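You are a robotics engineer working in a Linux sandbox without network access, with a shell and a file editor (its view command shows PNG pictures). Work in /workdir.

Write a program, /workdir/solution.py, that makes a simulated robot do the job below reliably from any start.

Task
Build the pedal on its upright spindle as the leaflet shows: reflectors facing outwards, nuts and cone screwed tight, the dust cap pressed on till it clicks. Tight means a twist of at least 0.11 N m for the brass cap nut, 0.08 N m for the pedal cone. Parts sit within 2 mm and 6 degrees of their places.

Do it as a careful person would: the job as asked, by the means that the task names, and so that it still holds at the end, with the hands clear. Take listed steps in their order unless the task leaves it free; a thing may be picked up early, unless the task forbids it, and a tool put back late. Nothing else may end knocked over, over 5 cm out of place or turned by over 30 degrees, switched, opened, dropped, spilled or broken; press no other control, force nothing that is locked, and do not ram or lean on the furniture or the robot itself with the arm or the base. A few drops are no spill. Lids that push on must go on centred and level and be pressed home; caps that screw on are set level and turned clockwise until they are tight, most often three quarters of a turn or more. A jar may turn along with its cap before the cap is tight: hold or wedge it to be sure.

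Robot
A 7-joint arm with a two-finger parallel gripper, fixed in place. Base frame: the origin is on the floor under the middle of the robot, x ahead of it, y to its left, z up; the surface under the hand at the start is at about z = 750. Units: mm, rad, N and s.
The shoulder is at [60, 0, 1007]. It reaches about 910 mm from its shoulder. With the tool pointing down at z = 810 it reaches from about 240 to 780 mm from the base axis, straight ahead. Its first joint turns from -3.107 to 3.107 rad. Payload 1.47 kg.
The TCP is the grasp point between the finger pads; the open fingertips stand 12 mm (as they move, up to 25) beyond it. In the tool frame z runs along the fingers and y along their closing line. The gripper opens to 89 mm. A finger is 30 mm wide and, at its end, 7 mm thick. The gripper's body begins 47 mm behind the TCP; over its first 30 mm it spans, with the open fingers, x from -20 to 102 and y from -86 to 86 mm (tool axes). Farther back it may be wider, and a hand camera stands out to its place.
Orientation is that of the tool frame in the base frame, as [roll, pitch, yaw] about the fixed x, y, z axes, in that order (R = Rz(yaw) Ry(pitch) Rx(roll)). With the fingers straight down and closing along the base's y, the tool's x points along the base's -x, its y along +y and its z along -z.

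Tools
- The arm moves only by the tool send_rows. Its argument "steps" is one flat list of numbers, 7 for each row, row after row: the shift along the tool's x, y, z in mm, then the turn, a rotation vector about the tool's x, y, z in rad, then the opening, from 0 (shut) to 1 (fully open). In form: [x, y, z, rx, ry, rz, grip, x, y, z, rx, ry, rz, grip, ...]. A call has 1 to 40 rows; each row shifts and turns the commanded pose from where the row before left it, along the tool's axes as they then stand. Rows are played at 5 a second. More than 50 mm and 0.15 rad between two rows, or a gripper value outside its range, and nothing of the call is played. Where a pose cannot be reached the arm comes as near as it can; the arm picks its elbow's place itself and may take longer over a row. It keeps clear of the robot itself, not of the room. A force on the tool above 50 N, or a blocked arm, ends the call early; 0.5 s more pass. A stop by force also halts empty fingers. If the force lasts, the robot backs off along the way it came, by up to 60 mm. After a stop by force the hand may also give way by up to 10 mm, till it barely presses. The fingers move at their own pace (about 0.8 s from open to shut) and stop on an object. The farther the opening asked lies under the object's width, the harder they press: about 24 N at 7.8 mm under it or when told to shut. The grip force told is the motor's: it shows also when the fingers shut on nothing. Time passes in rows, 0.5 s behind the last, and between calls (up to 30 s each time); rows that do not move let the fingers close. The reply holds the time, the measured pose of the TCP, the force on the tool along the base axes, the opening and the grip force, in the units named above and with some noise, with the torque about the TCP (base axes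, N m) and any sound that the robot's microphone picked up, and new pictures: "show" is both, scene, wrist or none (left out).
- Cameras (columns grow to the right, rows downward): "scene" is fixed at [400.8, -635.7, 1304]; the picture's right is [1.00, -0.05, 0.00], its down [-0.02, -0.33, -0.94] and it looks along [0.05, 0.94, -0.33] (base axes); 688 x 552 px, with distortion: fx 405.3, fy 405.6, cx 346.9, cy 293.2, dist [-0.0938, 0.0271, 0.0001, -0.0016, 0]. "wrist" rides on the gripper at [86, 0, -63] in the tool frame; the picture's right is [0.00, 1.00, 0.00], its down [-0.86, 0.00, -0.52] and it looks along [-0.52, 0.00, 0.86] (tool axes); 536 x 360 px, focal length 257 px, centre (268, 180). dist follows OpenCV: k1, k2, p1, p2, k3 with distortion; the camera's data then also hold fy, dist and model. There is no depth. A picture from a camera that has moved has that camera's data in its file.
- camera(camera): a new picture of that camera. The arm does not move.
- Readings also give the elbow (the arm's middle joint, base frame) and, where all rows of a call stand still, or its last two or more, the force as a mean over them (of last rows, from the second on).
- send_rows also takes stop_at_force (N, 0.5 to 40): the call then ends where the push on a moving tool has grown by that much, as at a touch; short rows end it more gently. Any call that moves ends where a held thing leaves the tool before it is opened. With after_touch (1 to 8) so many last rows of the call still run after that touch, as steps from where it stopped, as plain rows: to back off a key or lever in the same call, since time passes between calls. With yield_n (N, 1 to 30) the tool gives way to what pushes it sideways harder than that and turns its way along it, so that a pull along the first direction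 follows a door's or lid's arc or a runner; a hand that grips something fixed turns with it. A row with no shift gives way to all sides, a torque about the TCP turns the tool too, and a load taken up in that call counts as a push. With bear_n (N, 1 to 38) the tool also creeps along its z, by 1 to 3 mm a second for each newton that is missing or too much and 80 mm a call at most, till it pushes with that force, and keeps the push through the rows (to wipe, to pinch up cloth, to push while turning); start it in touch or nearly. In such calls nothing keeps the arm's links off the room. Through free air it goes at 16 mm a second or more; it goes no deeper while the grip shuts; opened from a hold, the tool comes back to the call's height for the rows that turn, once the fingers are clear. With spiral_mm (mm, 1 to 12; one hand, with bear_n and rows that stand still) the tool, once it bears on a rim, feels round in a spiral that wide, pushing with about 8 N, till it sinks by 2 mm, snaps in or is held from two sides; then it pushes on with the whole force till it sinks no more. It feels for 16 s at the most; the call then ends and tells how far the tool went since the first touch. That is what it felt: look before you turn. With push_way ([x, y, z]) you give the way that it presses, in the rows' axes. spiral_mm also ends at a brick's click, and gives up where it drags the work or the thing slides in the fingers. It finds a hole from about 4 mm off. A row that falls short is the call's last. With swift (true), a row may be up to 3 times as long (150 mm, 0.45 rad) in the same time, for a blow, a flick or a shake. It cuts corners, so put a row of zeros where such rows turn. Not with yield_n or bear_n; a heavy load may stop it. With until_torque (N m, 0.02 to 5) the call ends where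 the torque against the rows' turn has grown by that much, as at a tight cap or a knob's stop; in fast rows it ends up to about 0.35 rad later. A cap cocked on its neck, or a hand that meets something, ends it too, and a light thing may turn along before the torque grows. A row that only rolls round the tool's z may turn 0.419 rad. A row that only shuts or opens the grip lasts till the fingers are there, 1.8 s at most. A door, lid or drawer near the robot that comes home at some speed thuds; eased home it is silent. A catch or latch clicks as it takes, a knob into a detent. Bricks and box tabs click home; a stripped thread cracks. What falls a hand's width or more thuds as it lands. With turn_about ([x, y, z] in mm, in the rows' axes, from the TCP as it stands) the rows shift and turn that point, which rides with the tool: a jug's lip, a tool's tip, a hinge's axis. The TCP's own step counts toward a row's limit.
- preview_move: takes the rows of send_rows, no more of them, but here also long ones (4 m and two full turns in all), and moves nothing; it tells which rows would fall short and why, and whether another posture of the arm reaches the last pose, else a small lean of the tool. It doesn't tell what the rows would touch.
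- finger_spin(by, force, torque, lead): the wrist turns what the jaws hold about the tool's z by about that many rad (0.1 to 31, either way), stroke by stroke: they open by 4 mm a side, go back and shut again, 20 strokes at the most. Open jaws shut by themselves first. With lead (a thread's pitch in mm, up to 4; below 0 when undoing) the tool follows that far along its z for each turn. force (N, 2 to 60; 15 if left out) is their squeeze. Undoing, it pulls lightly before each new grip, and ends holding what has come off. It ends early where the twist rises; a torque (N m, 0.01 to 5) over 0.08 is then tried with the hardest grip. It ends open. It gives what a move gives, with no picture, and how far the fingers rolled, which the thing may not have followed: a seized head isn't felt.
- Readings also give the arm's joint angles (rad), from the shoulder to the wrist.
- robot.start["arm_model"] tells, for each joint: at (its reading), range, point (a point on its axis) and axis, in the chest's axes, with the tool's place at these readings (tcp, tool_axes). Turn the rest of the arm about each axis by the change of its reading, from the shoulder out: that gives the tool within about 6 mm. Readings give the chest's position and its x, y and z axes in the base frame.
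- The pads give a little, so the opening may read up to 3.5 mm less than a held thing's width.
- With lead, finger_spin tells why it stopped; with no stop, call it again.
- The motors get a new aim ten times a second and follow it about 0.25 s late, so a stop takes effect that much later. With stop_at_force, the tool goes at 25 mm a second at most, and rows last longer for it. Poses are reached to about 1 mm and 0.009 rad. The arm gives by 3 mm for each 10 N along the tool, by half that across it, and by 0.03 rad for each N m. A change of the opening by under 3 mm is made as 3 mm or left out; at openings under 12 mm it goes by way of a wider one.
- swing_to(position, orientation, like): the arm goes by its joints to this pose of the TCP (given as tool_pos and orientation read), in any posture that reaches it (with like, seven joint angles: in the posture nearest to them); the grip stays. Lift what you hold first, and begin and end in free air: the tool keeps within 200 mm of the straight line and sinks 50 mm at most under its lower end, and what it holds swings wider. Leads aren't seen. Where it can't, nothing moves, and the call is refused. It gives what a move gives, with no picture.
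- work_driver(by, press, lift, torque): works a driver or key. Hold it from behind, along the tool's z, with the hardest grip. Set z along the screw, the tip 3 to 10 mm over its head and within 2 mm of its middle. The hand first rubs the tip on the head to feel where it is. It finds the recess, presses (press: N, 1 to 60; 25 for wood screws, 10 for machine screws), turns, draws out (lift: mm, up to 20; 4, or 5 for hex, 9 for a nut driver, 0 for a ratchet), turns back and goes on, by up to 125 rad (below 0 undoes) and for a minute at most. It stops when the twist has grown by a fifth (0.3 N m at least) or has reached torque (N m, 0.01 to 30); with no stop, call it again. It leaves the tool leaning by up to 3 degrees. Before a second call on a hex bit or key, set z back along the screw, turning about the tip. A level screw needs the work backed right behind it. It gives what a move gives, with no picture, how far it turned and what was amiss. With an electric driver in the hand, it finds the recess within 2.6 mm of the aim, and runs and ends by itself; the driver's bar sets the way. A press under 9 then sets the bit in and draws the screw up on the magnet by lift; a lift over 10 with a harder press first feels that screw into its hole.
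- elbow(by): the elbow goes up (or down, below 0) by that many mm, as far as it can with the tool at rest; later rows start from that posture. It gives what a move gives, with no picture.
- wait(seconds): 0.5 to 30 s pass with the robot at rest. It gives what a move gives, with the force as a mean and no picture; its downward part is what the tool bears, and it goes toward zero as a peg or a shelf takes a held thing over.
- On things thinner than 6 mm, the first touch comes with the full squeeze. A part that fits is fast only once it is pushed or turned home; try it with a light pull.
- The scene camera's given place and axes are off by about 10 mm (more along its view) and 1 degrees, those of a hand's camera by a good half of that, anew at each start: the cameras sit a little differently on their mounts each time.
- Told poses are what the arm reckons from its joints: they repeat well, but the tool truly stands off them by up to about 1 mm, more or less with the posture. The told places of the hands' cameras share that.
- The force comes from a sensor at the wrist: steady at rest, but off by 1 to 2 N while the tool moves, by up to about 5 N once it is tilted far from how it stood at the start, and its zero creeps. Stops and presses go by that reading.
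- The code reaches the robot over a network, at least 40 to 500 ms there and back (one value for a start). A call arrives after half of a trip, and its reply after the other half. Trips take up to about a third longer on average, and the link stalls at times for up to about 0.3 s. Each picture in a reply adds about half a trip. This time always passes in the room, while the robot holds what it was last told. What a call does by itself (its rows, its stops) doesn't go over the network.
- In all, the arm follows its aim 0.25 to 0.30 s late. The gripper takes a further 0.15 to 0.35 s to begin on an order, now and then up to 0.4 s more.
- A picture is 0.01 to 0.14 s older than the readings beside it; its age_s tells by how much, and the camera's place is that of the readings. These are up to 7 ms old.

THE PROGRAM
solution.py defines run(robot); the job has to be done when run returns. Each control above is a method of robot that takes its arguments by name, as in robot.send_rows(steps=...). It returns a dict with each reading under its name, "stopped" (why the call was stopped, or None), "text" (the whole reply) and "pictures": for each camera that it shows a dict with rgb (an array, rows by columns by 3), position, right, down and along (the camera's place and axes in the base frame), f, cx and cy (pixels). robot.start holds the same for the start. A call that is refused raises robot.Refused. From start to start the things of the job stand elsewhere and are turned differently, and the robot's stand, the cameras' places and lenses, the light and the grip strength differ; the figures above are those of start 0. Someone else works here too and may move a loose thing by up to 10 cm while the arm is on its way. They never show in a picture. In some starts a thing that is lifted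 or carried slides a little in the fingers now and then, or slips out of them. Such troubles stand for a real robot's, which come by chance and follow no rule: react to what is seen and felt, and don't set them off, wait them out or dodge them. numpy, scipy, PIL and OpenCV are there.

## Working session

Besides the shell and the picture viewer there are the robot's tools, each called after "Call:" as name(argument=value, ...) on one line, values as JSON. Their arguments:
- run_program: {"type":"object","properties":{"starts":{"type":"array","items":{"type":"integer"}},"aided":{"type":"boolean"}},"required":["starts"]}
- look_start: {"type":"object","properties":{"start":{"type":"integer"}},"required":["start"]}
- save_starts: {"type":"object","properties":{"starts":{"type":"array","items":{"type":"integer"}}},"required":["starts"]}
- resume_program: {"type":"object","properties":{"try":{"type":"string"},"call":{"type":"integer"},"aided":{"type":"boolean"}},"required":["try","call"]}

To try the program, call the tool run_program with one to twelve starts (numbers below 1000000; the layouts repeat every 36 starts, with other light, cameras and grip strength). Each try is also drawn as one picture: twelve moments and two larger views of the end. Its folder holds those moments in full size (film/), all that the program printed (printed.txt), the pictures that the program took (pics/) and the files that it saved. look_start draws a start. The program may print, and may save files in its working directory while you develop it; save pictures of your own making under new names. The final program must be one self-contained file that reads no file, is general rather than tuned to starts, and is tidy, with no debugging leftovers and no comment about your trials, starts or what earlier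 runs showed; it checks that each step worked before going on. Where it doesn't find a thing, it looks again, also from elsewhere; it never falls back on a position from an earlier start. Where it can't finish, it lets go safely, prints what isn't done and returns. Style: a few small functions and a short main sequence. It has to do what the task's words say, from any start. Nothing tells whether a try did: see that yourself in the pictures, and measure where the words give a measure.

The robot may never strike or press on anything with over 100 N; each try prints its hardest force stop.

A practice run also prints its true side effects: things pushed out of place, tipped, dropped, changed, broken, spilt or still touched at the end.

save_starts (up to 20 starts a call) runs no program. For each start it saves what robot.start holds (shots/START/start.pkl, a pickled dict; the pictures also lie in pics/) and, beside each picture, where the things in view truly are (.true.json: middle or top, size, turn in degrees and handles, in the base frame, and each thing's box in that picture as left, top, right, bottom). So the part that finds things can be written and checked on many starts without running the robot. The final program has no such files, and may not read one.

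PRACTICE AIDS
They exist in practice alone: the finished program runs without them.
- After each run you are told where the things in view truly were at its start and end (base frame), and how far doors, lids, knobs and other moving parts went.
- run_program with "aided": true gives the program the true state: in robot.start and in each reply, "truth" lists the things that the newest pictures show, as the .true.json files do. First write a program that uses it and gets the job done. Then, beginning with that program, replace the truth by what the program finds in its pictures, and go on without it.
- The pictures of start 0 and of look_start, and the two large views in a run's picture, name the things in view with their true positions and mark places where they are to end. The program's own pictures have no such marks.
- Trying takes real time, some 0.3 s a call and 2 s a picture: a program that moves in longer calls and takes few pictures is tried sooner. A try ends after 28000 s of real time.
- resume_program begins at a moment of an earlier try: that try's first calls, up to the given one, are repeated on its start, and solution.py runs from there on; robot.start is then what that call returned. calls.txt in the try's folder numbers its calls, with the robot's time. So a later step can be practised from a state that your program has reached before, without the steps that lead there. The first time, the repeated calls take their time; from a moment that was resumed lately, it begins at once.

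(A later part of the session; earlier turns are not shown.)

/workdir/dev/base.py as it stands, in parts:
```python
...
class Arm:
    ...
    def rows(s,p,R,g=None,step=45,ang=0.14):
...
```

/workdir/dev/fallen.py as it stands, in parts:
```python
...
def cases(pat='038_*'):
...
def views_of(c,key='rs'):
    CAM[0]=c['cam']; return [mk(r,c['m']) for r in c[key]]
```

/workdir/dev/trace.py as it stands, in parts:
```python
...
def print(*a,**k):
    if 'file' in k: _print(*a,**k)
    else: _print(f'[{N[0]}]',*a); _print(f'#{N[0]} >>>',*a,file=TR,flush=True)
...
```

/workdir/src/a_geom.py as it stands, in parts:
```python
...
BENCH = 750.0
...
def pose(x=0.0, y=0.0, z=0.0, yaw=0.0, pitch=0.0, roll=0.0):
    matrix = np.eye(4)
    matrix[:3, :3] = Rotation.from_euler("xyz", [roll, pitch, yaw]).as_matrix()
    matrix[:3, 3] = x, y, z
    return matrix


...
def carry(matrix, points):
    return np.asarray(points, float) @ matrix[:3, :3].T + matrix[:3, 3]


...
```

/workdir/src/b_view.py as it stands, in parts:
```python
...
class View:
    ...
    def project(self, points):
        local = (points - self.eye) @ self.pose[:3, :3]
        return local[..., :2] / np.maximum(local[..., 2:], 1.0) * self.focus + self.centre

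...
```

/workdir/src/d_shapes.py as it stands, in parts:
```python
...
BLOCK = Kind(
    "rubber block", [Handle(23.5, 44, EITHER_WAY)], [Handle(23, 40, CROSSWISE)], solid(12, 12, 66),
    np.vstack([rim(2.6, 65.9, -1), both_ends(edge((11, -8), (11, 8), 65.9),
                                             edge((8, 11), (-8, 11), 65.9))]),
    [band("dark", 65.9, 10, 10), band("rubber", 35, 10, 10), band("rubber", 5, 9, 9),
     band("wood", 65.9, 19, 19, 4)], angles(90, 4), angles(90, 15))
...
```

```bash
cd /workdir && cat src/g_hand.py src/h_fit.py
```

```text
# ---------------------------------------------------------------- taking and setting down

class Misfit(Trouble):
    """The part is in the fingers, but cannot be fitted as it is held."""


@dataclass
class Grasp:
    """A way to take a part. Once it is taken, hold is the part's pose in the tool's frame."""
    kind: Kind
    handle: Handle
    tool: np.ndarray
    opening: float
    in_sight: bool = True
    hold: np.ndarray = None


def room_for(bench, tool, opening, points):
    """How far the hand keeps from these points at a pose, or 0 if it cannot get there."""
    if not (in_reach(tool) and in_reach(raised(tool, 90))):
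        return 0
    points = points[norm((points - tool[:3, 3])[:, :2], axis=1) < 330]
    room = clearance(tool, opening, points)
    hover = within_reach(raised(tool, HOVER))
    way = [raised(tool, 12), raised(tool, 30), raised(tool, 80),
           *(hover + share * (bench.in_lane(hover) - hover) for share in (0, 0.3, 0.6))]
    return room * (room > 1.5 and all(clearance(step, opening, points) > 1.5 for step in way))


def in_sight(tool, part, points):
    """Whether the camera sees a part past these points."""
    middle = carry(part.place, part.kind.edges[:, :3].mean(0))
    way = carry(tool, CAMERA) - middle
    way /= norm(way)
    along = (points - middle) @ way
    return not ((along > 16) & (norm(np.cross(points - middle, way), axis=1) < 7)).any()


def grasps_of(part, to_fit):
    """All the ways to take a part, with their costs. There is one stance to fit it in."""
    count = 1 if to_fit else None
    for rank, handle in enumerate(part.kind.handles[:count]):
        for (lean, inset), yaw, gap in product(handle.stances[:count], handle.yaws, (7, 4, 2.5)):
            corner = 15 * abs(np.sin(lean)) - inset * np.sin(lean)
            spot = carry(part.place, [handle.x, 0, max(handle.z, corner + 1)])
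            tool = tool_pose(spot, heading(part.place) + yaw, lean) @ pose(inset, 0, -tip_of(handle.width))
            cost = 0.5 * abs(twist_of(tool)) + 3 * abs(lean) + 0.1 * abs(inset) + 0.7 * rank
            yield cost, gap - 1, Grasp(part.kind, handle, tool, handle.width + 2 * gap)


def plan_grasp(bench, part, points, to_fit):
    """The grasp that keeps best clear of the points, or None."""
    best, best_merit = None, -np.inf
    for cost, enough, grasp in sorted(grasps_of(part, to_fit), key=lambda item: item[0] - item[1]):
        if enough - cost <= best_merit:
            break
        room = min(room_for(bench, grasp.tool, grasp.opening, points), enough)
        if room:
            grasp.in_sight = in_sight(grasp.tool, part, points)
            merit = room - cost - 2 * (not grasp.in_sight)
            if merit > best_merit:
                best, best_merit = grasp, merit
    return best


def sighted(view, kind, place, level, upright, turns=(0,)):
    """The pose of a part that a view shows near a place, and the share of its edges that agree.

    Level and upright tell how far it may have moved in those directions.
    """
    spin = 0.05 * (kind in (FRAME, PLATE))
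    off, share = max((fit([view], kind.edges, lambda values, _: place @ pose(*values), [0, 0, 0, turn],
                          [level, level, upright, spin], 3, (2.5, 2, 1.5, 1.5))
                      for turn in (turns if spin else (0,))), key=lambda result: result[1])
    NOTE("sighted", kind.name, off, share)
    return place @ pose(*off), share


def measure_hold(view, grasp, level, upright, turns=(0,)):
    """Notes how a view shows the part in the fingers. Returns whether it does show it."""
    place, share = sighted(view, grasp.kind, view.tool @ grasp.hold, level, upright, turns)
    if share > 0.2:
        grasp.hold = inverse(view.tool) @ place
    return share > 0.2


def take(bench, part, grasp):
    """Grips a part, measures how it sits in the fingers, and lifts it."""
    arm, width, place = bench.arm, grasp.handle.width, part.place
    arm.width = grasp.opening
    bench.travel(within_reach(raised(grasp.tool, HOVER)))
    bench.parts.remove(part)
    arm.go(raised(grasp.tool, 90))
    NOTE("take", part.kind.name, carry(inverse(bench.jig), place[:3, 3]), "lean", lean_of(grasp.tool), grasp.opening - width, grasp.in_sight)
    if arm.move(raised(grasp.tool, 3), stop_at_force=5):
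        raise Lost("something was in the way of the fingers")
    view = arm.look(grasp.tool)
    if grasp.in_sight:
        place, share = sighted(view, part.kind, place, 2, 0)
        if share < 0.2 or norm((place - part.place)[:3, 3]) > 4:
            raise Lost("the part is no longer where it stood")
    if not -4 < arm.grip(max(width - 10, 0)) - width < 3:
        raise Lost("the fingers did not close on the part")
    arm.held = width
    if len(part.kind.turns) == 1:
        place = pose(*place[:3, 3], heading(arm.tool))
    grasp.hold = inverse(arm.tool) @ place
    grasp.hold[1, 3] -= carry(grasp.hold, [grasp.handle.x, 0, 0])[1]
    if grasp.in_sight:
        measure_hold(arm.look(), grasp, 2, 0)
    bench.grasp = grasp
    arm.go(raised(arm.aim, 90))
    arm.go(within_reach(raised(arm.aim, HOVER - 90)))


def let_go(bench, opening):
    """Opens the fingers and rises clear of the work."""
    arm = bench.arm
    arm.grip(opening)
    bench.grasp = None
    rise = max(BENCH + HOVER + 28 - arm.aim[2, 3], 0)
    arm.go(raised(arm.aim, min(rise, 90)))
    if rise > 90:
        arm.go(within_reach(raised(arm.aim, rise - 90)))


def free_place(bench, grasp):
    """A pose on the bench where the held part can be set down and taken again."""
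    here, points = bench.arm.tool @ grasp.hold, bench.obstacles(pedal=True)
    low = points[points[:, 2] < BENCH + 100, :2]
    spots = [carry(bench.jig, [x, side * y, 0]) for x in range(-80, 81, 20)
             for y in range(130, 371, 20) for side in (-1, 1)]
    spots.sort(key=lambda spot: 0.1 * norm((spot - here[:3, 3])[:2]) + 0.2 * abs(norm(spot[:2]) - 520)
               - min(norm(low - spot[:2], axis=1).min(), 110))
    for spot in spots[:40]:
        places = [pose(*spot, yaw) for yaw in np.radians(np.arange(0, 360, 30))]
        for place in sorted(places, key=lambda place: abs(twist_of(place @ inverse(grasp.hold)))):
            if (room_for(bench, place @ inverse(grasp.hold), grasp.opening, points) > 10
                    and plan_grasp(bench, Part(grasp.kind, place), points, to_fit=True)):
                return place
    raise Trouble("there is no free place on the bench")


def set_down(bench):
    """Sets the held part down on a free place, and looks at how it stands there."""
    arm, grasp = bench.arm, bench.grasp
    place = free_place(bench, grasp)
    goal = place @ inverse(grasp.hold)
    bench.travel(within_reach(raised(goal, HOVER)))
    arm.go(raised(goal, 90))
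    arm.go(raised(goal, 20))
    arm.lower(raised(goal, 20), np.arange(2, 25, 1.5), 3)
    NOTE("set down", (arm.tool - goal)[:3, 3])
    let_go(bench, grasp.opening)
    bench.inspect(place)


def shift(bench, part, depth=0):
    """Moves a part to a free place, or else a neighbour that is in the way."""
    grasp = plan_grasp(bench, part, bench.obstacles(), to_fit=False)
    if grasp:
        take(bench, part, grasp)
        return set_down(bench)
    others = sorted((other for other in bench.parts if other is not part),
                    key=lambda other: norm((other.place - part.place)[:2, 3]))
    for count in range(1, min(len(others), 4) + 1):
        rest = [carry(other.place, other.kind.solid) for other in others[count:] + [part]]
        if depth < 2 and plan_grasp(bench, part, np.vstack([bench.obstacles(False), *rest]), False):
            return shift(bench, others[count - 1], depth + 1)
    raise Trouble(f"there is no room for the fingers at the {part.kind.name}")


def clear_round_fixture(bench):
    """Shifts the parts that the growing pedal would keep the hand from."""
    points = bench.obstacles(loose=False, pedal=True)
    for part in list(bench.parts):
        near = norm((part.place - bench.jig)[:2, 3]) < 170
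        if near and part.kind is not FRAME and not plan_grasp(bench, part, points, to_fit=True):
            if plan_grasp(bench, part, bench.obstacles(), to_fit=False):
                shift(bench, part)


def fetch(bench, kind):
    """Takes a part of this kind in the way that it is fitted."""
    for _ in range(8):
        parts = sorted((part for part in bench.parts if part.kind is kind),
                       key=lambda part: norm((part.place - bench.jig)[:2, 3]))
        for part in parts:
            grasp = plan_grasp(bench, part, bench.obstacles(), to_fit=True)
            if grasp:
                return take(bench, part, grasp)
        if not parts:
            raise Lost(f"the {kind.name} was not found")
        free = [part for part in parts if plan_grasp(bench, part, bench.obstacles(), to_fit=False)]
        shift(bench, (free or parts)[0])
    raise Trouble(f"the {kind.name} could not be taken")


# ---------------------------------------------------------------- building the pedal

@dataclass
class Step:
    """A step of the leaflet. The pedal's frame has its x along the pedal.

    The part goes on at x, turned by one of the yaws, till its foot is at the height rest.
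    It ends at the height home, by its own weight, screwed to a torque, or pressed.
    """
    name: str
    kind: Kind
    x: float
    yaws: tuple
    rest: float
    home: float
    torque: float = 0.0


SLIDE_TURNS = (0, -0.05, 0.05, -0.1, 0.1)
STEPS = [
    Step("lower ball cage", CAGE, 0, EITHER_WAY, 68, 33.5),
    Step("frame", FRAME, 0, EITHER_WAY, 36, 36),
    Step("barrel", BARREL, 0, EITHER_WAY, 48.7, 48.7),
    Step("first rubber block", BLOCK, ROD_AT, (0,), 40, 40),
    Step("second rubber block", BLOCK, -ROD_AT, (np.pi,), 40, 40),
    Step("end plate", PLATE, 0, EITHER_WAY, 106, 106),
    Step("first cap nut", NUT, ROD_AT, (np.pi,), 115, 109.8, torque=0.11),
    Step("second cap nut", NUT, -ROD_AT, (0,), 115, 109.8, torque=0.11),
    Step("upper ball cage", CAGE, 0, EITHER_WAY, 117.3, 114.8),
    Step("cone", CONE, 0, (-np.pi / 2,), 127, 123, torque=0.08),
    Step("dust cap", CAP, 0, EITHER_WAY, 111.2, 110)]

# The material that a fitted part shows, on a ring of this radius and height.
SIGNS = {CAGE: ("brass", 7.5, 6.5), FRAME: ("steel", 9, 12), BARREL: ("steel", 4, 30),
         BLOCK: ("dark", 8, 66), PLATE: ("steel", 11, 12), NUT: ("brass", 4, 12),
         CONE: ("dark", 7, 10), CAP: ("steel", 8, 31)}


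def seat_of(bench, step, height, yaw=None):
    return bench.jig @ pose(yaw=np.pi / 2) @ pose(step.x, 0, height, step.yaws[0] if yaw is None else yaw)


def bring(bench, step):
    """Carries the held part over its seat, and returns that."""
    release = inverse(bench.grasp.hold)
    seat = min((seat_of(bench, step, step.rest, yaw) for yaw in step.yaws),
               key=lambda seat: abs(twist_of(seat @ release)))
    bench.travel(raised(seat @ release, HOVER - step.rest))
    if not measure_hold(bench.arm.look(), bench.grasp, 0, 2, SLIDE_TURNS):
        raise Misfit("the part slid far in the fingers")
    return seat


def insert(arm, grasp, seat):
    """Lowers the held part to its seat, feeling round for the hole where it meets a rim."""
    rest = seat[2, 3] - BENCH
    heights = np.r_[np.arange(136, max(rest, 112), -1.5), np.arange(110, rest + 4, -10),
                    np.arange(min(rest + 4, max(rest, 112)), rest - 3.1, -1.5)]
    top, deepest, count = SPINDLE_TOP + 3, None, 0
    arm.go(raised(seat, top - rest) @ inverse(grasp.hold))
    for attempt in range(45):
        aside = 0.4 * np.sqrt(count) * pose(yaw=2.4 * count)[:2, 0]
        arm.lower(pose(*aside, top - rest) @ seat @ inverse(grasp.hold),
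                  top - heights[heights < top - 0.5], 5)
        touch = arm.tool
        if attempt % 6 == 0 and (touch @ grasp.hold)[2, 3] > seat[2, 3] + 1.8:
            measure_hold(arm.look(raised(touch, 1)), grasp, 0, 2, SLIDE_TURNS)
        *off, short = (touch @ grasp.hold - seat)[:3, 3]
        NOTE("poke", count, np.r_[off, short])
        if short < 1.8:
            return
        if deepest and short < deepest - 1.5:
            seat, count = pose(*off) @ seat, -1
        deepest, count, top = min(deepest or short, short), count + 1, rest + short + 2.5
        if count > 30:
            break
    arm.go(raised(arm.aim, HOVER - top))
    raise Misfit("the part did not go on")


def turn(arm, start, axis, by, sink=0.0, **options):
    """Turns the tool clockwise about an upright axis, from a pose on."""
    shares = np.linspace(0, 1, int(by / 0.38) + 2)[1:]
    return arm.play([raised(spun(start, axis, -by * share), -sink * share) for share in shares],
                    swift=True, **options)


def take_anew(arm, start, axis, width):
    """Opens the fingers a little, turns them back to a pose, and closes them."""
    back = twist_of(start) - twist_of(arm.aim)
    poses = [spun(start, axis, -back * share) for share in np.linspace(1, 0, int(abs(back) / 0.38) + 2)]
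    arm.play([arm.aim, *poses[1:], start, start], [width + 5] * (len(poses) + 1) + [width - 10],
             swift=True)


def tighten(arm, axis, reach, idle, torque):
    """Turns on in small steps while the thread resists. Returns the highest torque."""
    peak = 0.0
    for count in range(int(reach / 0.07)):
        turn(arm, arm.aim, axis, 0.07)
        lever = (arm.tool[:3, 3] - axis) / 1000
        peak = max(peak, arm.reply["ft_torque"][2] - idle[3] + np.cross(lever, arm.force - idle[:3])[2])
        if peak > torque or (count > 6 and peak < 0.04):
            break
    return peak


def screw(bench, step, grasp, idle):
    """Screws the held part down, stroke by stroke, till it is tight."""
    arm = bench.arm
    width, stroke = grasp.handle.width, 2.1 if step.x else 2.8
    axis = (arm.tool @ grasp.hold)[:3, 3]
    twist = twist_of(arm.tool)
    first = np.clip(twist + stroke / 2, stroke - 2.6, 2.6)
    start = spun(tool_pose(arm.tool[:3, 3], heading(arm.tool)), axis, first - twist)
    start[2, 3] = bench.jig[2, 3] + step.home + grasp.handle.z + 0.5 + tip_of(width)
    turn(arm, arm.aim, axis, twist - first + stroke, 1.2, until_torque=0.1)
    peaks = []
    for _ in range(40):
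        take_anew(arm, start, axis, width)
        if turn(arm, start, axis, stroke, 0.3, until_torque=0.07) or max(peaks[-1:], default=0) > 0.08:
            take_anew(arm, start, axis, width)
            peaks.append(tighten(arm, axis, stroke, idle, 1.4 * step.torque))
            NOTE("tighten", _, peaks[-1])
            if peaks[-1] > 1.4 * step.torque or (len(peaks) > 3 and peaks[-1] > 1.15 * step.torque):
                return
        else:
            give = np.r_[(arm.force - idle[:3])[:2] / 15, 0]
            axis, start = axis + give, pose(*give) @ start
            NOTE("stroke", _, arm.force - idle[:3], quiet=True)
    raise Trouble("it did not become tight")


def press(bench, step, clicks):
    """Presses on the cap's top with the shut fingers, harder and harder till it clicks."""
    arm = bench.arm
    arm.grip(0)
    top = seat_of(bench, step, step.rest + 32 + tip_of(0))[:3, 3]
    goal = tool_pose(top, heading(arm.tool))
    arm.go(raised(goal, 6))
    idle = arm.force[2]
    arm.lower(raised(goal, 6), np.arange(1, 11), 4)
    for _ in range(20):
        NOTE("press", (arm.tool - goal)[:3, 3], arm.force, arm.clicks - clicks)
        if arm.clicks > clicks or arm.force[2] - idle > 44 or arm.play([raised(arm.aim, -1.5)]):
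            break
    arm.go(raised(goal, 25))
    if arm.clicks == clicks:
        raise Trouble("the cap did not click")


def seated(bench, step):
    """Whether views from both ends of the pedal show the part's edges and material in its place."""
    seat, edges = seat_of(bench, step, step.home), step.kind.edges
    yaws = sorted(heading(seat) + np.array(EITHER_WAY),
                  key=lambda yaw: abs(wrap(yaw - heading(bench.arm.tool))))
    bench.arm.width = 50.0
    height = BENCH + max(HOVER + 28, step.home + 75)
    views = [bench.look(tool_pose([*seat[:2, 3], height], yaw)) for yaw in yaws]
    top = min(step.home + edges[edges[:, 5] != UPRIGHT, 2].max(), SPINDLE_TOP)
    material, radius, z = SIGNS[step.kind]
    sign = carry(seat, rim(radius, z)[None, :, :3])
    likeness = max(sample(view.maps[material], view.project(sign)).mean() for view in views)
    for view in views:
        view.hide(carry(raised(bench.jig, top), column(5.5, SPINDLE_TOP - top)))
    _, share = fit(views, edges, lambda values, _: seat @ pose(*values), np.zeros(4),
                   [0.3, 0.3, 0, 0.01], 0, (2, 1.5))
    NOTE("seated", step.name, share, likeness, share * likeness)
    return share * likeness > 0.16


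def put_on(bench, step):
    """Does one step of the leaflet, and checks it."""
    arm = bench.arm
    fetch(bench, step.kind)
    grasp, clicks = bench.grasp, arm.clicks
    try:
        seat = bring(bench, step)
        idle = np.r_[arm.force, arm.reply["ft_torque"][2]]
        insert(arm, grasp, seat)
    except Lost:
        let_go(bench, grasp.opening)
        if step.torque or not seated(bench, step):
            raise
    else:
        bench.grasp = None
        if step.torque:
            screw(bench, step, grasp, idle)
        let_go(bench, grasp.handle.width + 6)
    if step.kind is CAP:
        press(bench, step, clicks)
    if not seated(bench, step):
        raise Lost(f"the {step.name} is not in its place")
    bench.wanted[step.kind] -= 1


def persist(bench, action, *arguments):
    """Does something, and tries again where a part went astray or sat badly in the fingers."""
    for _ in range(6):
        try:
            if bench.grasp:
                set_down(bench)
            return action(bench, *arguments)
        except Misfit as trouble:
            print(f"Taking the part anew: {trouble}.")
        except Lost as trouble:
            print(f"Looking again: {trouble}.")
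            let_go(bench, bench.arm.width)
            bench.survey()
    raise Trouble("too many attempts failed")


def withdraw(bench):
    """Sets down what the hand still holds, opens it and takes it clear of the work."""
    if bench.grasp:
        set_down(bench)
    let_go(bench, max(bench.arm.width, bench.arm.reply["opening"] + 6))
    bench.arm.go(within_reach(raised(bench.arm.aim, 60)))


def run(robot):
    bench, to_do = None, list(STEPS)
    try:
        bench = Bench(Arm(robot))
        bench.survey()
        for step in STEPS:
            MARK(bench, step)
            if step.kind is FRAME:
                persist(bench, clear_round_fixture)
            persist(bench, put_on, step)
            to_do.remove(step)
        print("The pedal is built.")
    except (Trouble, robot.Refused) as trouble:
        print(f"Stopped: {trouble}. Not done: {', '.join(step.name for step in to_do)}.")
    if bench:
        with suppress(Trouble, robot.Refused):
            withdraw(bench)
```

```bash
cd /workdir && cat build.sh dev/trace.py dev/from.sh dev/x.sh dev/two.sh; echo ------; cat dev/lib.py dev/fallen.py dev/t_fall.py dev/run_drop.py; ls; ls dev; ls tries* 2>/dev/null | head -80
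```

```text
#!/bin/sh
cd /workdir; cat src/[a-y]_*.py "$@" > solution.py


import pickle,sys,time,traceback
np.set_printoptions(precision=2,suppress=True,linewidth=170)
T0=time.time(); LOG=[]; TAG=['find']; TR=open('trace.txt','w'); N=[0]; JIG=[np.eye(4)]; BB=[None]
K={k.name:k for k in KIT}
KNOWN=('clock','tool_pos','orientation','contact_force','ft_torque','opening','gripper_force','joint angles','elbow:','chest','joints allow','mean force')
def NOTE(*a,quiet=False): print(f'#{N[0]}',*[round(float(x),3) if isinstance(x,(float,np.floating)) else x for x in a],file=TR,flush=True)
def say(*a): print(f'#{N[0]}',*a); NOTE(*a)
_print=print
class Tracer:
    def __init__(s,robot): s._r=robot; s.start=robot.start; s.Refused=robot.Refused
    def __getattr__(s,name):
        def call(**k):
            try: r=getattr(s._r,name)(**k)
            except s.Refused as e: N[0]+=1; NOTE('REFUSED',name,e); raise
            N[0]+=1
            T=inverse(JIG[0])@pose(*r['tool_pos'],*r['orientation'][::-1])
            o={a:b for a,b in k.items() if a not in('steps','position','orientation','like')}
            extra=' | '.join(l[:70] for l in r['text'].split('\n') if l and not l.startswith(KNOWN))
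            who='<'.join(f.name for f in traceback.extract_stack()[::-1] if f.name not in('call','play','move','go','<listcomp>'))
            who='<'.join(who.split('<')[:3])
            print(N[0],who,len(k.get('steps',[]))//7,o or '',f"t{r['clock']} r{time.time()-T0:.0f}",T[:3,3].round(1),f'y{heading(T):.2f}','F',(JIG[0][:3,:3].T@r['contact_force']).round(1),'Tz',r['ft_torque'][2],'w',r['opening'],r['gripper_force'],extra,file=TR,flush=True)
            if r.get('pictures'): LOG.append((TAG[0]+':'+who,dict(r,n=N[0])))
            return r
        return call
def state(b,**more):
    s=dict(jig=b.jig,leaflet=b.leaflet,mount=b.arm.mount,camera=b.arm.camera,parts=[(p.kind.name,p.place) for p in b.parts],wanted={k.name:n for k,n in b.wanted.items()},width=b.arm.width,aim=b.arm.aim,**more)
    pickle.dump(s,open(f'state{N[0]}.pkl','wb')); NOTE('state saved')
def MARK(b,step):
    if BB[0] is None: BB[0]=b; JIG[0]=b.jig; LOG.append(('jig',(b.jig,b.arm.mount,b.arm.camera))); NOTE('jig',b.jig[:3,3],heading(b.jig),b.arm.mount,[(p.kind.name,carry(inverse(b.jig),p.place[:3,3])[:2].round().tolist()) for p in b.parts])
    TAG[0]=step.name; NOTE('=====',step.name); state(b,step=STEPS.index(step))
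def restore(robot,blob,n):
    import base64
    s=pickle.loads(base64.b64decode(blob)); N[0]=n
    b=Bench.__new__(Bench); b.arm=Arm.__new__(Arm); b.arm.robot=robot; b.arm.held=0.0; b.arm.clicks=0; b.arm.note(robot.start); b.arm.camera=s['camera']; b.arm.mount=s['mount']; b.arm.width=s['width']; b.arm.aim=s['aim']; b.jig=JIG[0]=s['jig']; b.leaflet=s['leaflet']; b.grasp=None
    b.parts=[Part(K[n],p) for n,p in s['parts']]; b.wanted={K[n]:c for n,c in s['wanted'].items()}
    LOG.append(('jig',(b.jig,b.arm.mount,b.arm.camera))); BB[0]=b
    return b,s
def dump(): pickle.dump(LOG,open('log.pkl','wb'))
def print(*a,**k):
    if 'file' in k: _print(*a,**k)
    else: _print(f'[{N[0]}]',*a); _print(f'#{N[0]} >>>',*a,file=TR,flush=True)
_run=run
def run(robot):
    try: _run(Tracer(robot))
    finally: dump()
#!/bin/sh
# from.sh RUN N STOP
cd /workdir; (echo; echo "STOP=${3:-99}"; cat dev/run_from.py) > /tmp/r.py; dev/res.sh $1 $2 /tmp/r.py; python3 -c "import ast;ast.parse(open('solution.py').read())"
#!/bin/sh
# x.sh RUN STATE NCALL file  : restore state STATE, numbering from NCALL, run file
cd /workdir; python3 -c "
import base64;print('\nBLOB=%r;NCALL=$3'%base64.b64encode(open('runs/$1/state$2.pkl','rb').read()))" > /tmp/blob.py
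cat >> /tmp/blob.py <<'F'
def run(robot):
    robot=Tracer(robot); b,s=restore(robot,BLOB,NCALL)
    if NCALL!=int(STATE): b.arm.aim=b.arm.tool.copy()
    try: exp(b,b.arm)
    finally: dump()
F
echo "STATE='$2'" >> /tmp/blob.py
./build.sh dev/trace.py /tmp/blob.py $4; python3 -c "import ast;ast.parse(open('solution.py').read())"
#!/bin/sh
# two.sh script args : run halves in parallel, merge output and pictures
cd /workdir; s=$1; shift; export OMP_NUM_THREADS=1 OPENBLAS_NUM_THREADS=1; rm -f /tmp/ims?.pkl
python3 $s 0 "$@" > /tmp/o0.txt 2>&1 & python3 $s 1 "$@" > /tmp/o1.txt 2>&1; wait; cat /tmp/o0.txt /tmp/o1.txt | sort -n -s -k1,1
python3 - <<'F'
import pickle,glob,numpy as np
from PIL import Image
ims=[im for i,im in sorted((x for f in glob.glob('/tmp/ims?.pkl') for x in pickle.load(open(f,'rb'))),key=lambda x:x[0])]
if ims:
    n=1440//ims[0].shape[1]
    while len(ims)%n: ims.append(ims[0]*0)
    Image.fromarray(np.vstack([np.hstack(ims[i:i+n]) for i in range(0,len(ims),n)])).save('/workdir/pics/a.png')
F
------
import sys,pickle,json,time,glob
sys.path.insert(0,'/workdir/dev')
exec(''.join(open(f).read() for f in sorted(glob.glob('/workdir/src/[a-y]_*.py'))))
from mont import mont
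from scipy.optimize import least_squares
np.set_printoptions(precision=3,suppress=True,linewidth=170)
def draw(view,shape,place,k=4,pad=12,gamma=0.7,box=None):
    px,n,sh=outline(view,shape,place)
    ok=(px[:,0]>0)&(px[:,0]<536)&(px[:,1]>0)&(px[:,1]<360)
    if box is None:
        if not ok.any(): return np.zeros((10,10,3),np.uint8)
        lo=np.maximum(px[ok].min(0)-pad,0).astype(int); hi=np.minimum(px[ok].max(0)+pad,[536,360]).astype(int)
    else: lo=np.array(box[:2]);hi=np.array(box[2:])
    im=np.clip(255*(view.rgb[lo[1]:hi[1],lo[0]:hi[0]]/255)**gamma,0,255).astype(np.uint8)
    im=cv2.resize(im,None,fx=k,fy=k,interpolation=cv2.INTER_CUBIC)
    for p,s in zip(px,sh):
        q=((p-lo+0.5)*k-0.5)*16
        if s: cv2.circle(im,(int(q[0]),int(q[1])),14,(0,255,0),-1,cv2.LINE_AA,4)
    return im
Rt=np.array([[0,1,0],[-0.8558,0,-0.5174],[-0.5174,0,0.8558]])
def from_ba(x):
    e=Rotation.from_rotvec(x[3:6]).as_euler('xyz'); return np.r_[Rt@x[:3],e[::-1],x[6]]
def fitdims(views,make,d0,place,x0,sp,dsp,reaches=(4,2.5,1.5,1.5,1.2)):
    d0=np.array(d0,float);x=np.r_[x0,d0];n=len(x0); s0=x.copy(); sp=np.r_[sp,dsp]
    for reach in reaches:
        marks=[snap(v,make(x[n:]),place(x[:n],v),reach) for v in views]; w=np.concatenate([m[2] for m in marks])
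        def f(y): return np.r_[w*np.concatenate([((outline(v,make(y[n:]),place(y[:n],v))[0]-m[0])*m[1]).sum(1) for v,m in zip(views,marks)]),0.3*(y-s0)/sp]
        o=least_squares(f,x,loss='cauchy',f_scale=0.25*reach,x_scale=sp,max_nfev=12); x=o.x
    e=o.fun[:len(w)][w>0.5]
    return x[:n],x[n:],np.median(abs(e)),np.mean(abs(e)<0.7)
def line(a,b,z,n,shade=0,sort=0):
    al=np.subtract(b,a); out=al[1]/norm(al),-al[0]/norm(al)
    return np.array([[*p,z,*out,sort,shade] for p in np.linspace(a,b,n)])
def circ(r,z,n,shade=0,at=(0,0),sort=0):
    t=np.linspace(0,2*np.pi,n,endpoint=False)
    return np.array([[at[0]+r*c,at[1]+r*s,z,c,s,sort,shade] for c,s in zip(np.cos(t),np.sin(t))])
NAMES={'pedal ball cage':CAGE,'pedal frame':FRAME,'pedal barrel':BARREL,'rubber pedal block':BLOCK,'pedal end plate':PLATE,'brass cap nut':NUT,'pedal cone':CONE,'pedal dust cap':CAP}
NOM=pose(86, 0, -63, np.pi / 2, 0, -0.5437); CAM=[None]
def mk(r,m):
    v=View(r,camera_of(r) if CAM[0] is None else CAM[0],m[:6]); half=r['opening']/2; tip=tip_of(2*half)
    for side in (-1, 1):
        v.hide(carry(v.tool, [(x, side * y, z) for x in (-16, 16) for y, z in ((half + 1, tip + 1), (half + 9, tip + 1), (half + 1, -45), (half + 20, -45))]))
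    return v
def load(f):
    L=pickle.load(open(f,'rb')); j=[r for t,r in L if t=='jig'][0]; jig,m=j[:2]; CAM[0]=j[2] if len(j)>2 else None
    T={(x['name'],*x['centre'][:2],x['yaw']) for t,r in L if t!='jig' for x in r.get('truth',[]) if x['name'] in NAMES or 'leaflet' in x['name']}
    return L,jig,m,T
exec(open('/workdir/dev/lib.py').read())
import collections
def cases(pat='038_*'):
    out=[]
    for f in sorted(glob.glob(f'/workdir/runs/{pat}/log.pkl')):
        L,jig,m,T=load(f); G=collections.defaultdict(list)
        for t,r in L:
            if t.startswith('close '): G[t.split(':')[0]].append(r)
        sweep=[r for t,r in L if t.startswith('fallen')]
        for t,rs in G.items():
            w=t.split(); name=' '.join(w[1:-2]); xy=np.array(w[-2:],float)
            c=[x for r in rs for x in r.get('truth',[]) if x['name']==name]
            c.sort(key=lambda x:norm(xy-x['centre'][:2]))
            if not c: c=[dict(name=name,centre=[*xy,760],tilt=-1,yaw=0)]
            if c and len(rs)==3: out.append(dict(run=f.split('/')[-2],jig=jig,m=m,cam=CAM[0],rs=rs,x=c[0],kind=NAMES[name],sweep=sweep))
    return out
def views_of(c,key='rs'):
    CAM[0]=c['cam']; return [mk(r,c['m']) for r in c[key]]
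exec(open('/workdir/dev/fallen.py').read())
from PIL import Image
C=cases(sys.argv[2] if len(sys.argv)>2 else '038_*'); C.sort(key=lambda c:c['kind'].name); ims=[]
for i,c in list(enumerate(C))[int(sys.argv[1])::2]:
    V=views_of(c); b=Bench.__new__(Bench); b.jig=c['jig']; b.leaflet=None; b.wanted=dict(KIT)
    for v in V: b.masked(v)
    res=[]; at=pose(*c['x']['centre'][:2],BENCH)
    for kind in [*KIT,*FALLEN]:
        for score,rough in match(V,kind.patches,at,16,16,1,kind.turns)[:1]:
            if score>0.55:
                found,share=refine(V,kind,rough); res.append((score*share,score,share,kind,found))
    res.sort(key=lambda r:-r[0])
    print(i,c['run'][9:],c['kind'].name[-5:],c['x']['tilt'],'|',' | '.join(f"{k.name.replace('lying','L').replace('inverted','I').split()[0][0] if k.becomes else 'U'} {k.name[-4:]} {a:.2f} {s:.2f} d{norm((p-at)[:2,3]):.0f}" for m,a,s,k,p in res[:3]))
    if res:
        m,a,s,k,p=res[0]; v=V[1]; q=v.project(carry(at,[0,0,10])); h=60 if c['kind'] in(FRAME,BLOCK,BARREL) else 30
        x0=int(np.clip(q[0]-h,0,536-2*h)); y0=int(np.clip(q[1]-h,0,360-2*h))
        im=draw(v,k.edges,p@k.edge_frame,90/h,box=(x0,y0,x0+2*h,y0+2*h)); cv2.putText(im,f"{i}",(2,11),0,0.4,(255,255,0),1); ims.append((i,im))
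pickle.dump(ims,open(f'/tmp/ims{sys.argv[1]}.pkl','wb'))

NAMES={'pedal ball cage':CAGE,'pedal frame':FRAME,'pedal barrel':BARREL,'rubber pedal block':BLOCK,'pedal end plate':PLATE,'brass cap nut':NUT,'pedal cone':CONE,'pedal dust cap':CAP}
def truth(b):
    return [x for x in b.arm.reply.get('truth',[]) if x['name'] in NAMES]
def run(robot):
    robot=Tracer(robot); b=Bench(Arm(robot)); arm=b.arm
    rng=np.random.default_rng(int(abs(b.jig[0,3]*1000+arm.mount[0]*1e6))%100000)
    try:
        b.survey(); MARK(b,STEPS[0]); done=[]
        for part in sorted(b.parts,key=lambda p:-p.kind.solid[:,2].max()+rng.uniform(0,40)):
            if part not in b.parts: continue
            TAG[0]='drop '+part.kind.name
            g=plan_grasp(b,part,b.obstacles(),True) or plan_grasp(b,part,b.obstacles(),False)
            if not g: continue
            try: take(b,part,g)
            except Lost as e: print('lost',part.kind.name,e); let_go(b,arm.width); continue
            arm.held=0.0; w=arm.reply['opening']+1.0
            here=arm.aim; to=b.in_lane(raised(pose(*(b.jig-here)[:2,3]*np.minimum(1,120/norm((b.jig-here)[:2,3])))@here,0))
            if rng.random()<0.4:
                arm.go(raised(here,-100)); poses=[raised(here,-100+k*25) for k in (1,2,3,4)]+[here]*2; k=rng.integers(0,2)
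            else:
                arm.go(b.in_lane(here)); here=arm.aim; t=rng.uniform(-.3,.3)
                poses=[spun(pose(*(to-here)[:2,3]*s)@here,(here+(to-here)*s)[:3,3],t*s) for s in np.arange(1,7)/6]; k=rng.integers(0,4)
            st=arm.play(poses,[arm.width]*k+[w]*(len(poses)-k))
            arm.play([arm.aim]*6); let_go(b,w+10)
            arm.play([arm.aim]*3,show='both')
            T=truth(b); known=[p for p in b.parts]
            c=[x for x in T if NAMES[x['name']] is part.kind and not any(norm(p.place[:2,3]-x['centre'][:2])<4 for p in known)]
            c.sort(key=lambda x:norm(arm.tool[:2,3]-x['centre'][:2]))
            if not c: print(part.kind.name,'unseen'); continue
            x=c[0]; print(part.kind.name,'tilt',x['tilt'],'z',x['foot_top_z'],'off',(np.array(x['centre'][:2])-arm.tool[:2,3]).round(),'jig',carry(inverse(b.jig),x['centre'])[:2].round())
            r=max(x['size'][:2])/2 if x['tilt']<10 else max(x['size'])/2
            b.parts.append(Part(Kind('dummy',[],column(r,x['foot_top_z'][1]-745),None,[]),pose(*x['centre'][:2],BENCH))); done.append(x)
        state(b,step=0); TAG[0]='fallen'; b.sweep()
        for x in done:
            if x['tilt']>10 or abs(x['foot_top_z'][0]-750)>2:
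                TAG[0]='close %s %d %d'%(x['name'],*x['centre'][:2]); b.close_views(pose(*x['centre'][:2],BENCH))
    except Trouble as e: print('trouble',e)
    finally: dump()
build.sh
dev
lay.py
pics
runs
shots
solution.py
src
src_036
start0
ba.py
base.py
cal6.py
chroma.py
dims1.py
dims2.py
exp.py
fallen.py
from.sh
geo.py
go.sh
lib.py
mont.py
res.sh
run_drop.py
run_from.py
run_survey.py
run_x.py
show.py
t_cal.py
t_crop.py
t_det.py
t_fall.py
t_find.py
t_finger.py
t_fix.py
t_grip.py
t_map.py
t_near.py
t_rigid.py
t_seat.py
t_seat2.py
t_seat3.py
t_seat4.py
t_slide.py
t_stance.py
t_x.py
trace.py
two.sh
x.sh
```

```bash
cd /workdir && cat > dev/t_x.py <<'F'
exec(open('/workdir/dev/fallen.py').read())
from PIL import Image
C=[c for c in cases('038_*') if c['kind'] is BLOCK]; rows=[]
print(len(C))
for c in C:
    V=views_of(c); at=pose(*c['x']['centre'][:2],BENCH); ims=[]
    print(c['run'],c['x'])
    for v in V[:2]:
        q=v.project(carry(at,[0,0,10])); h=60
        x0=int(np.clip(q[0]-h,0,536-2*h)); y0=int(np.clip(q[1]-h,0,360-2*h))
        im=np.clip(255*(v.rgb[y0:y0+2*h,x0:x0+2*h]/255)**0.6,0,255).astype(np.uint8)
        ims.append(cv2.resize(im,None,fx=2,fy=2,interpolation=cv2.INTER_CUBIC))
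    rows.append(np.hstack(ims))
while len(rows)%3: rows.append(rows[0]*0)
Image.fromarray(np.vstack([np.hstack(rows[i:i+3]) for i in range(0,len(rows),3)])).save('pics/a.png')
F
python3 dev/t_x.py | cut -c1-260
```

```text
16
038_start14 {'name': 'rubber pedal block', 'centre': [np.float64(203.0), np.float64(354.0), 760], 'tilt': -1, 'yaw': 0}
038_start17 {'name': 'rubber pedal block', 'centre': [674.0, -119.0, 788.0], 'size': [23.0, 24.0, 66.0], 'yaw': 29.0, 'tilt': 90, 'foot_top_z': [776.0, 800.0]}
038_start18 {'name': 'rubber pedal block', 'centre': [433.0, 375.0, 761.0], 'size': [23.0, 24.0, 66.0], 'yaw': -25.0, 'tilt': 90, 'foot_top_z': [750.0, 773.0]}
038_start18 {'name': 'rubber pedal block', 'centre': [444.0, 583.0, 762.0], 'size': [23.0, 24.0, 66.0], 'yaw': 4.0, 'tilt': 90, 'foot_top_z': [750.0, 774.0]}
038_start19 {'name': 'rubber pedal block', 'centre': [73.0, 755.0, 762.0], 'size': [23.0, 24.0, 66.0], 'yaw': 40.0, 'tilt': 90, 'foot_top_z': [750.0, 774.0]}
038_start19 {'name': 'rubber pedal block', 'centre': [289.0, 351.0, 762.0], 'size': [23.0, 24.0, 66.0], 'yaw': -140.0, 'tilt': 90, 'foot_top_z': [750.0, 773.0]}
038_start21 {'name': 'rubber pedal block', 'centre': [np.float64(414.0), np.float64(485.0), 760], 'tilt': -1, 'yaw': 0}
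038_start21 {'name': 'rubber pedal block', 'centre': [np.float64(340.0), np.float64(553.0), 760], 'tilt': -1, 'yaw': 0}
038_start22 {'name': 'rubber pedal block', 'centre': [292.0, 496.0, 764.0], 'size': [23.0, 24.0, 66.0], 'yaw': -129.0, 'tilt': 90, 'foot_top_z': [749.0, 780.0]}
038_start22 {'name': 'rubber pedal block', 'centre': [603.0, 295.0, 762.0], 'size': [23.0, 24.0, 66.0], 'yaw': 95.0, 'tilt': 90, 'foot_top_z': [750.0, 774.0]}
038_start24 {'name': 'rubber pedal block', 'centre': [np.float64(339.0), np.float64(336.0), 760], 'tilt': -1, 'yaw': 0}
038_start24 {'name': 'rubber pedal block', 'centre': [np.float64(362.0), np.float64(571.0), 760], 'tilt': -1, 'yaw': 0}
038_start25 {'name': 'rubber pedal block', 'centre': [196.0, 683.0, 762.0], 'size': [23.0, 24.0, 66.0], 'yaw': 28.0, 'tilt': 90, 'foot_top_z': [750.0, 774.0]}
038_start25 {'name': 'rubber pedal block', 'centre': [410.0, 236.0, 761.0], 'size': [23.0, 24.0, 66.0], 'yaw': 46.0, 'tilt': 90, 'foot_top_z': [750.0, 773.0]}
038_start26 {'name': 'rubber pedal block', 'centre': [np.float64(216.0), np.float64(441.0), 760], 'tilt': -1, 'yaw': 0}
038_start26 {'name': 'rubber pedal block', 'centre': [np.float64(402.0), np.float64(375.0), 760], 'tilt': -1, 'yaw': 0}
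```

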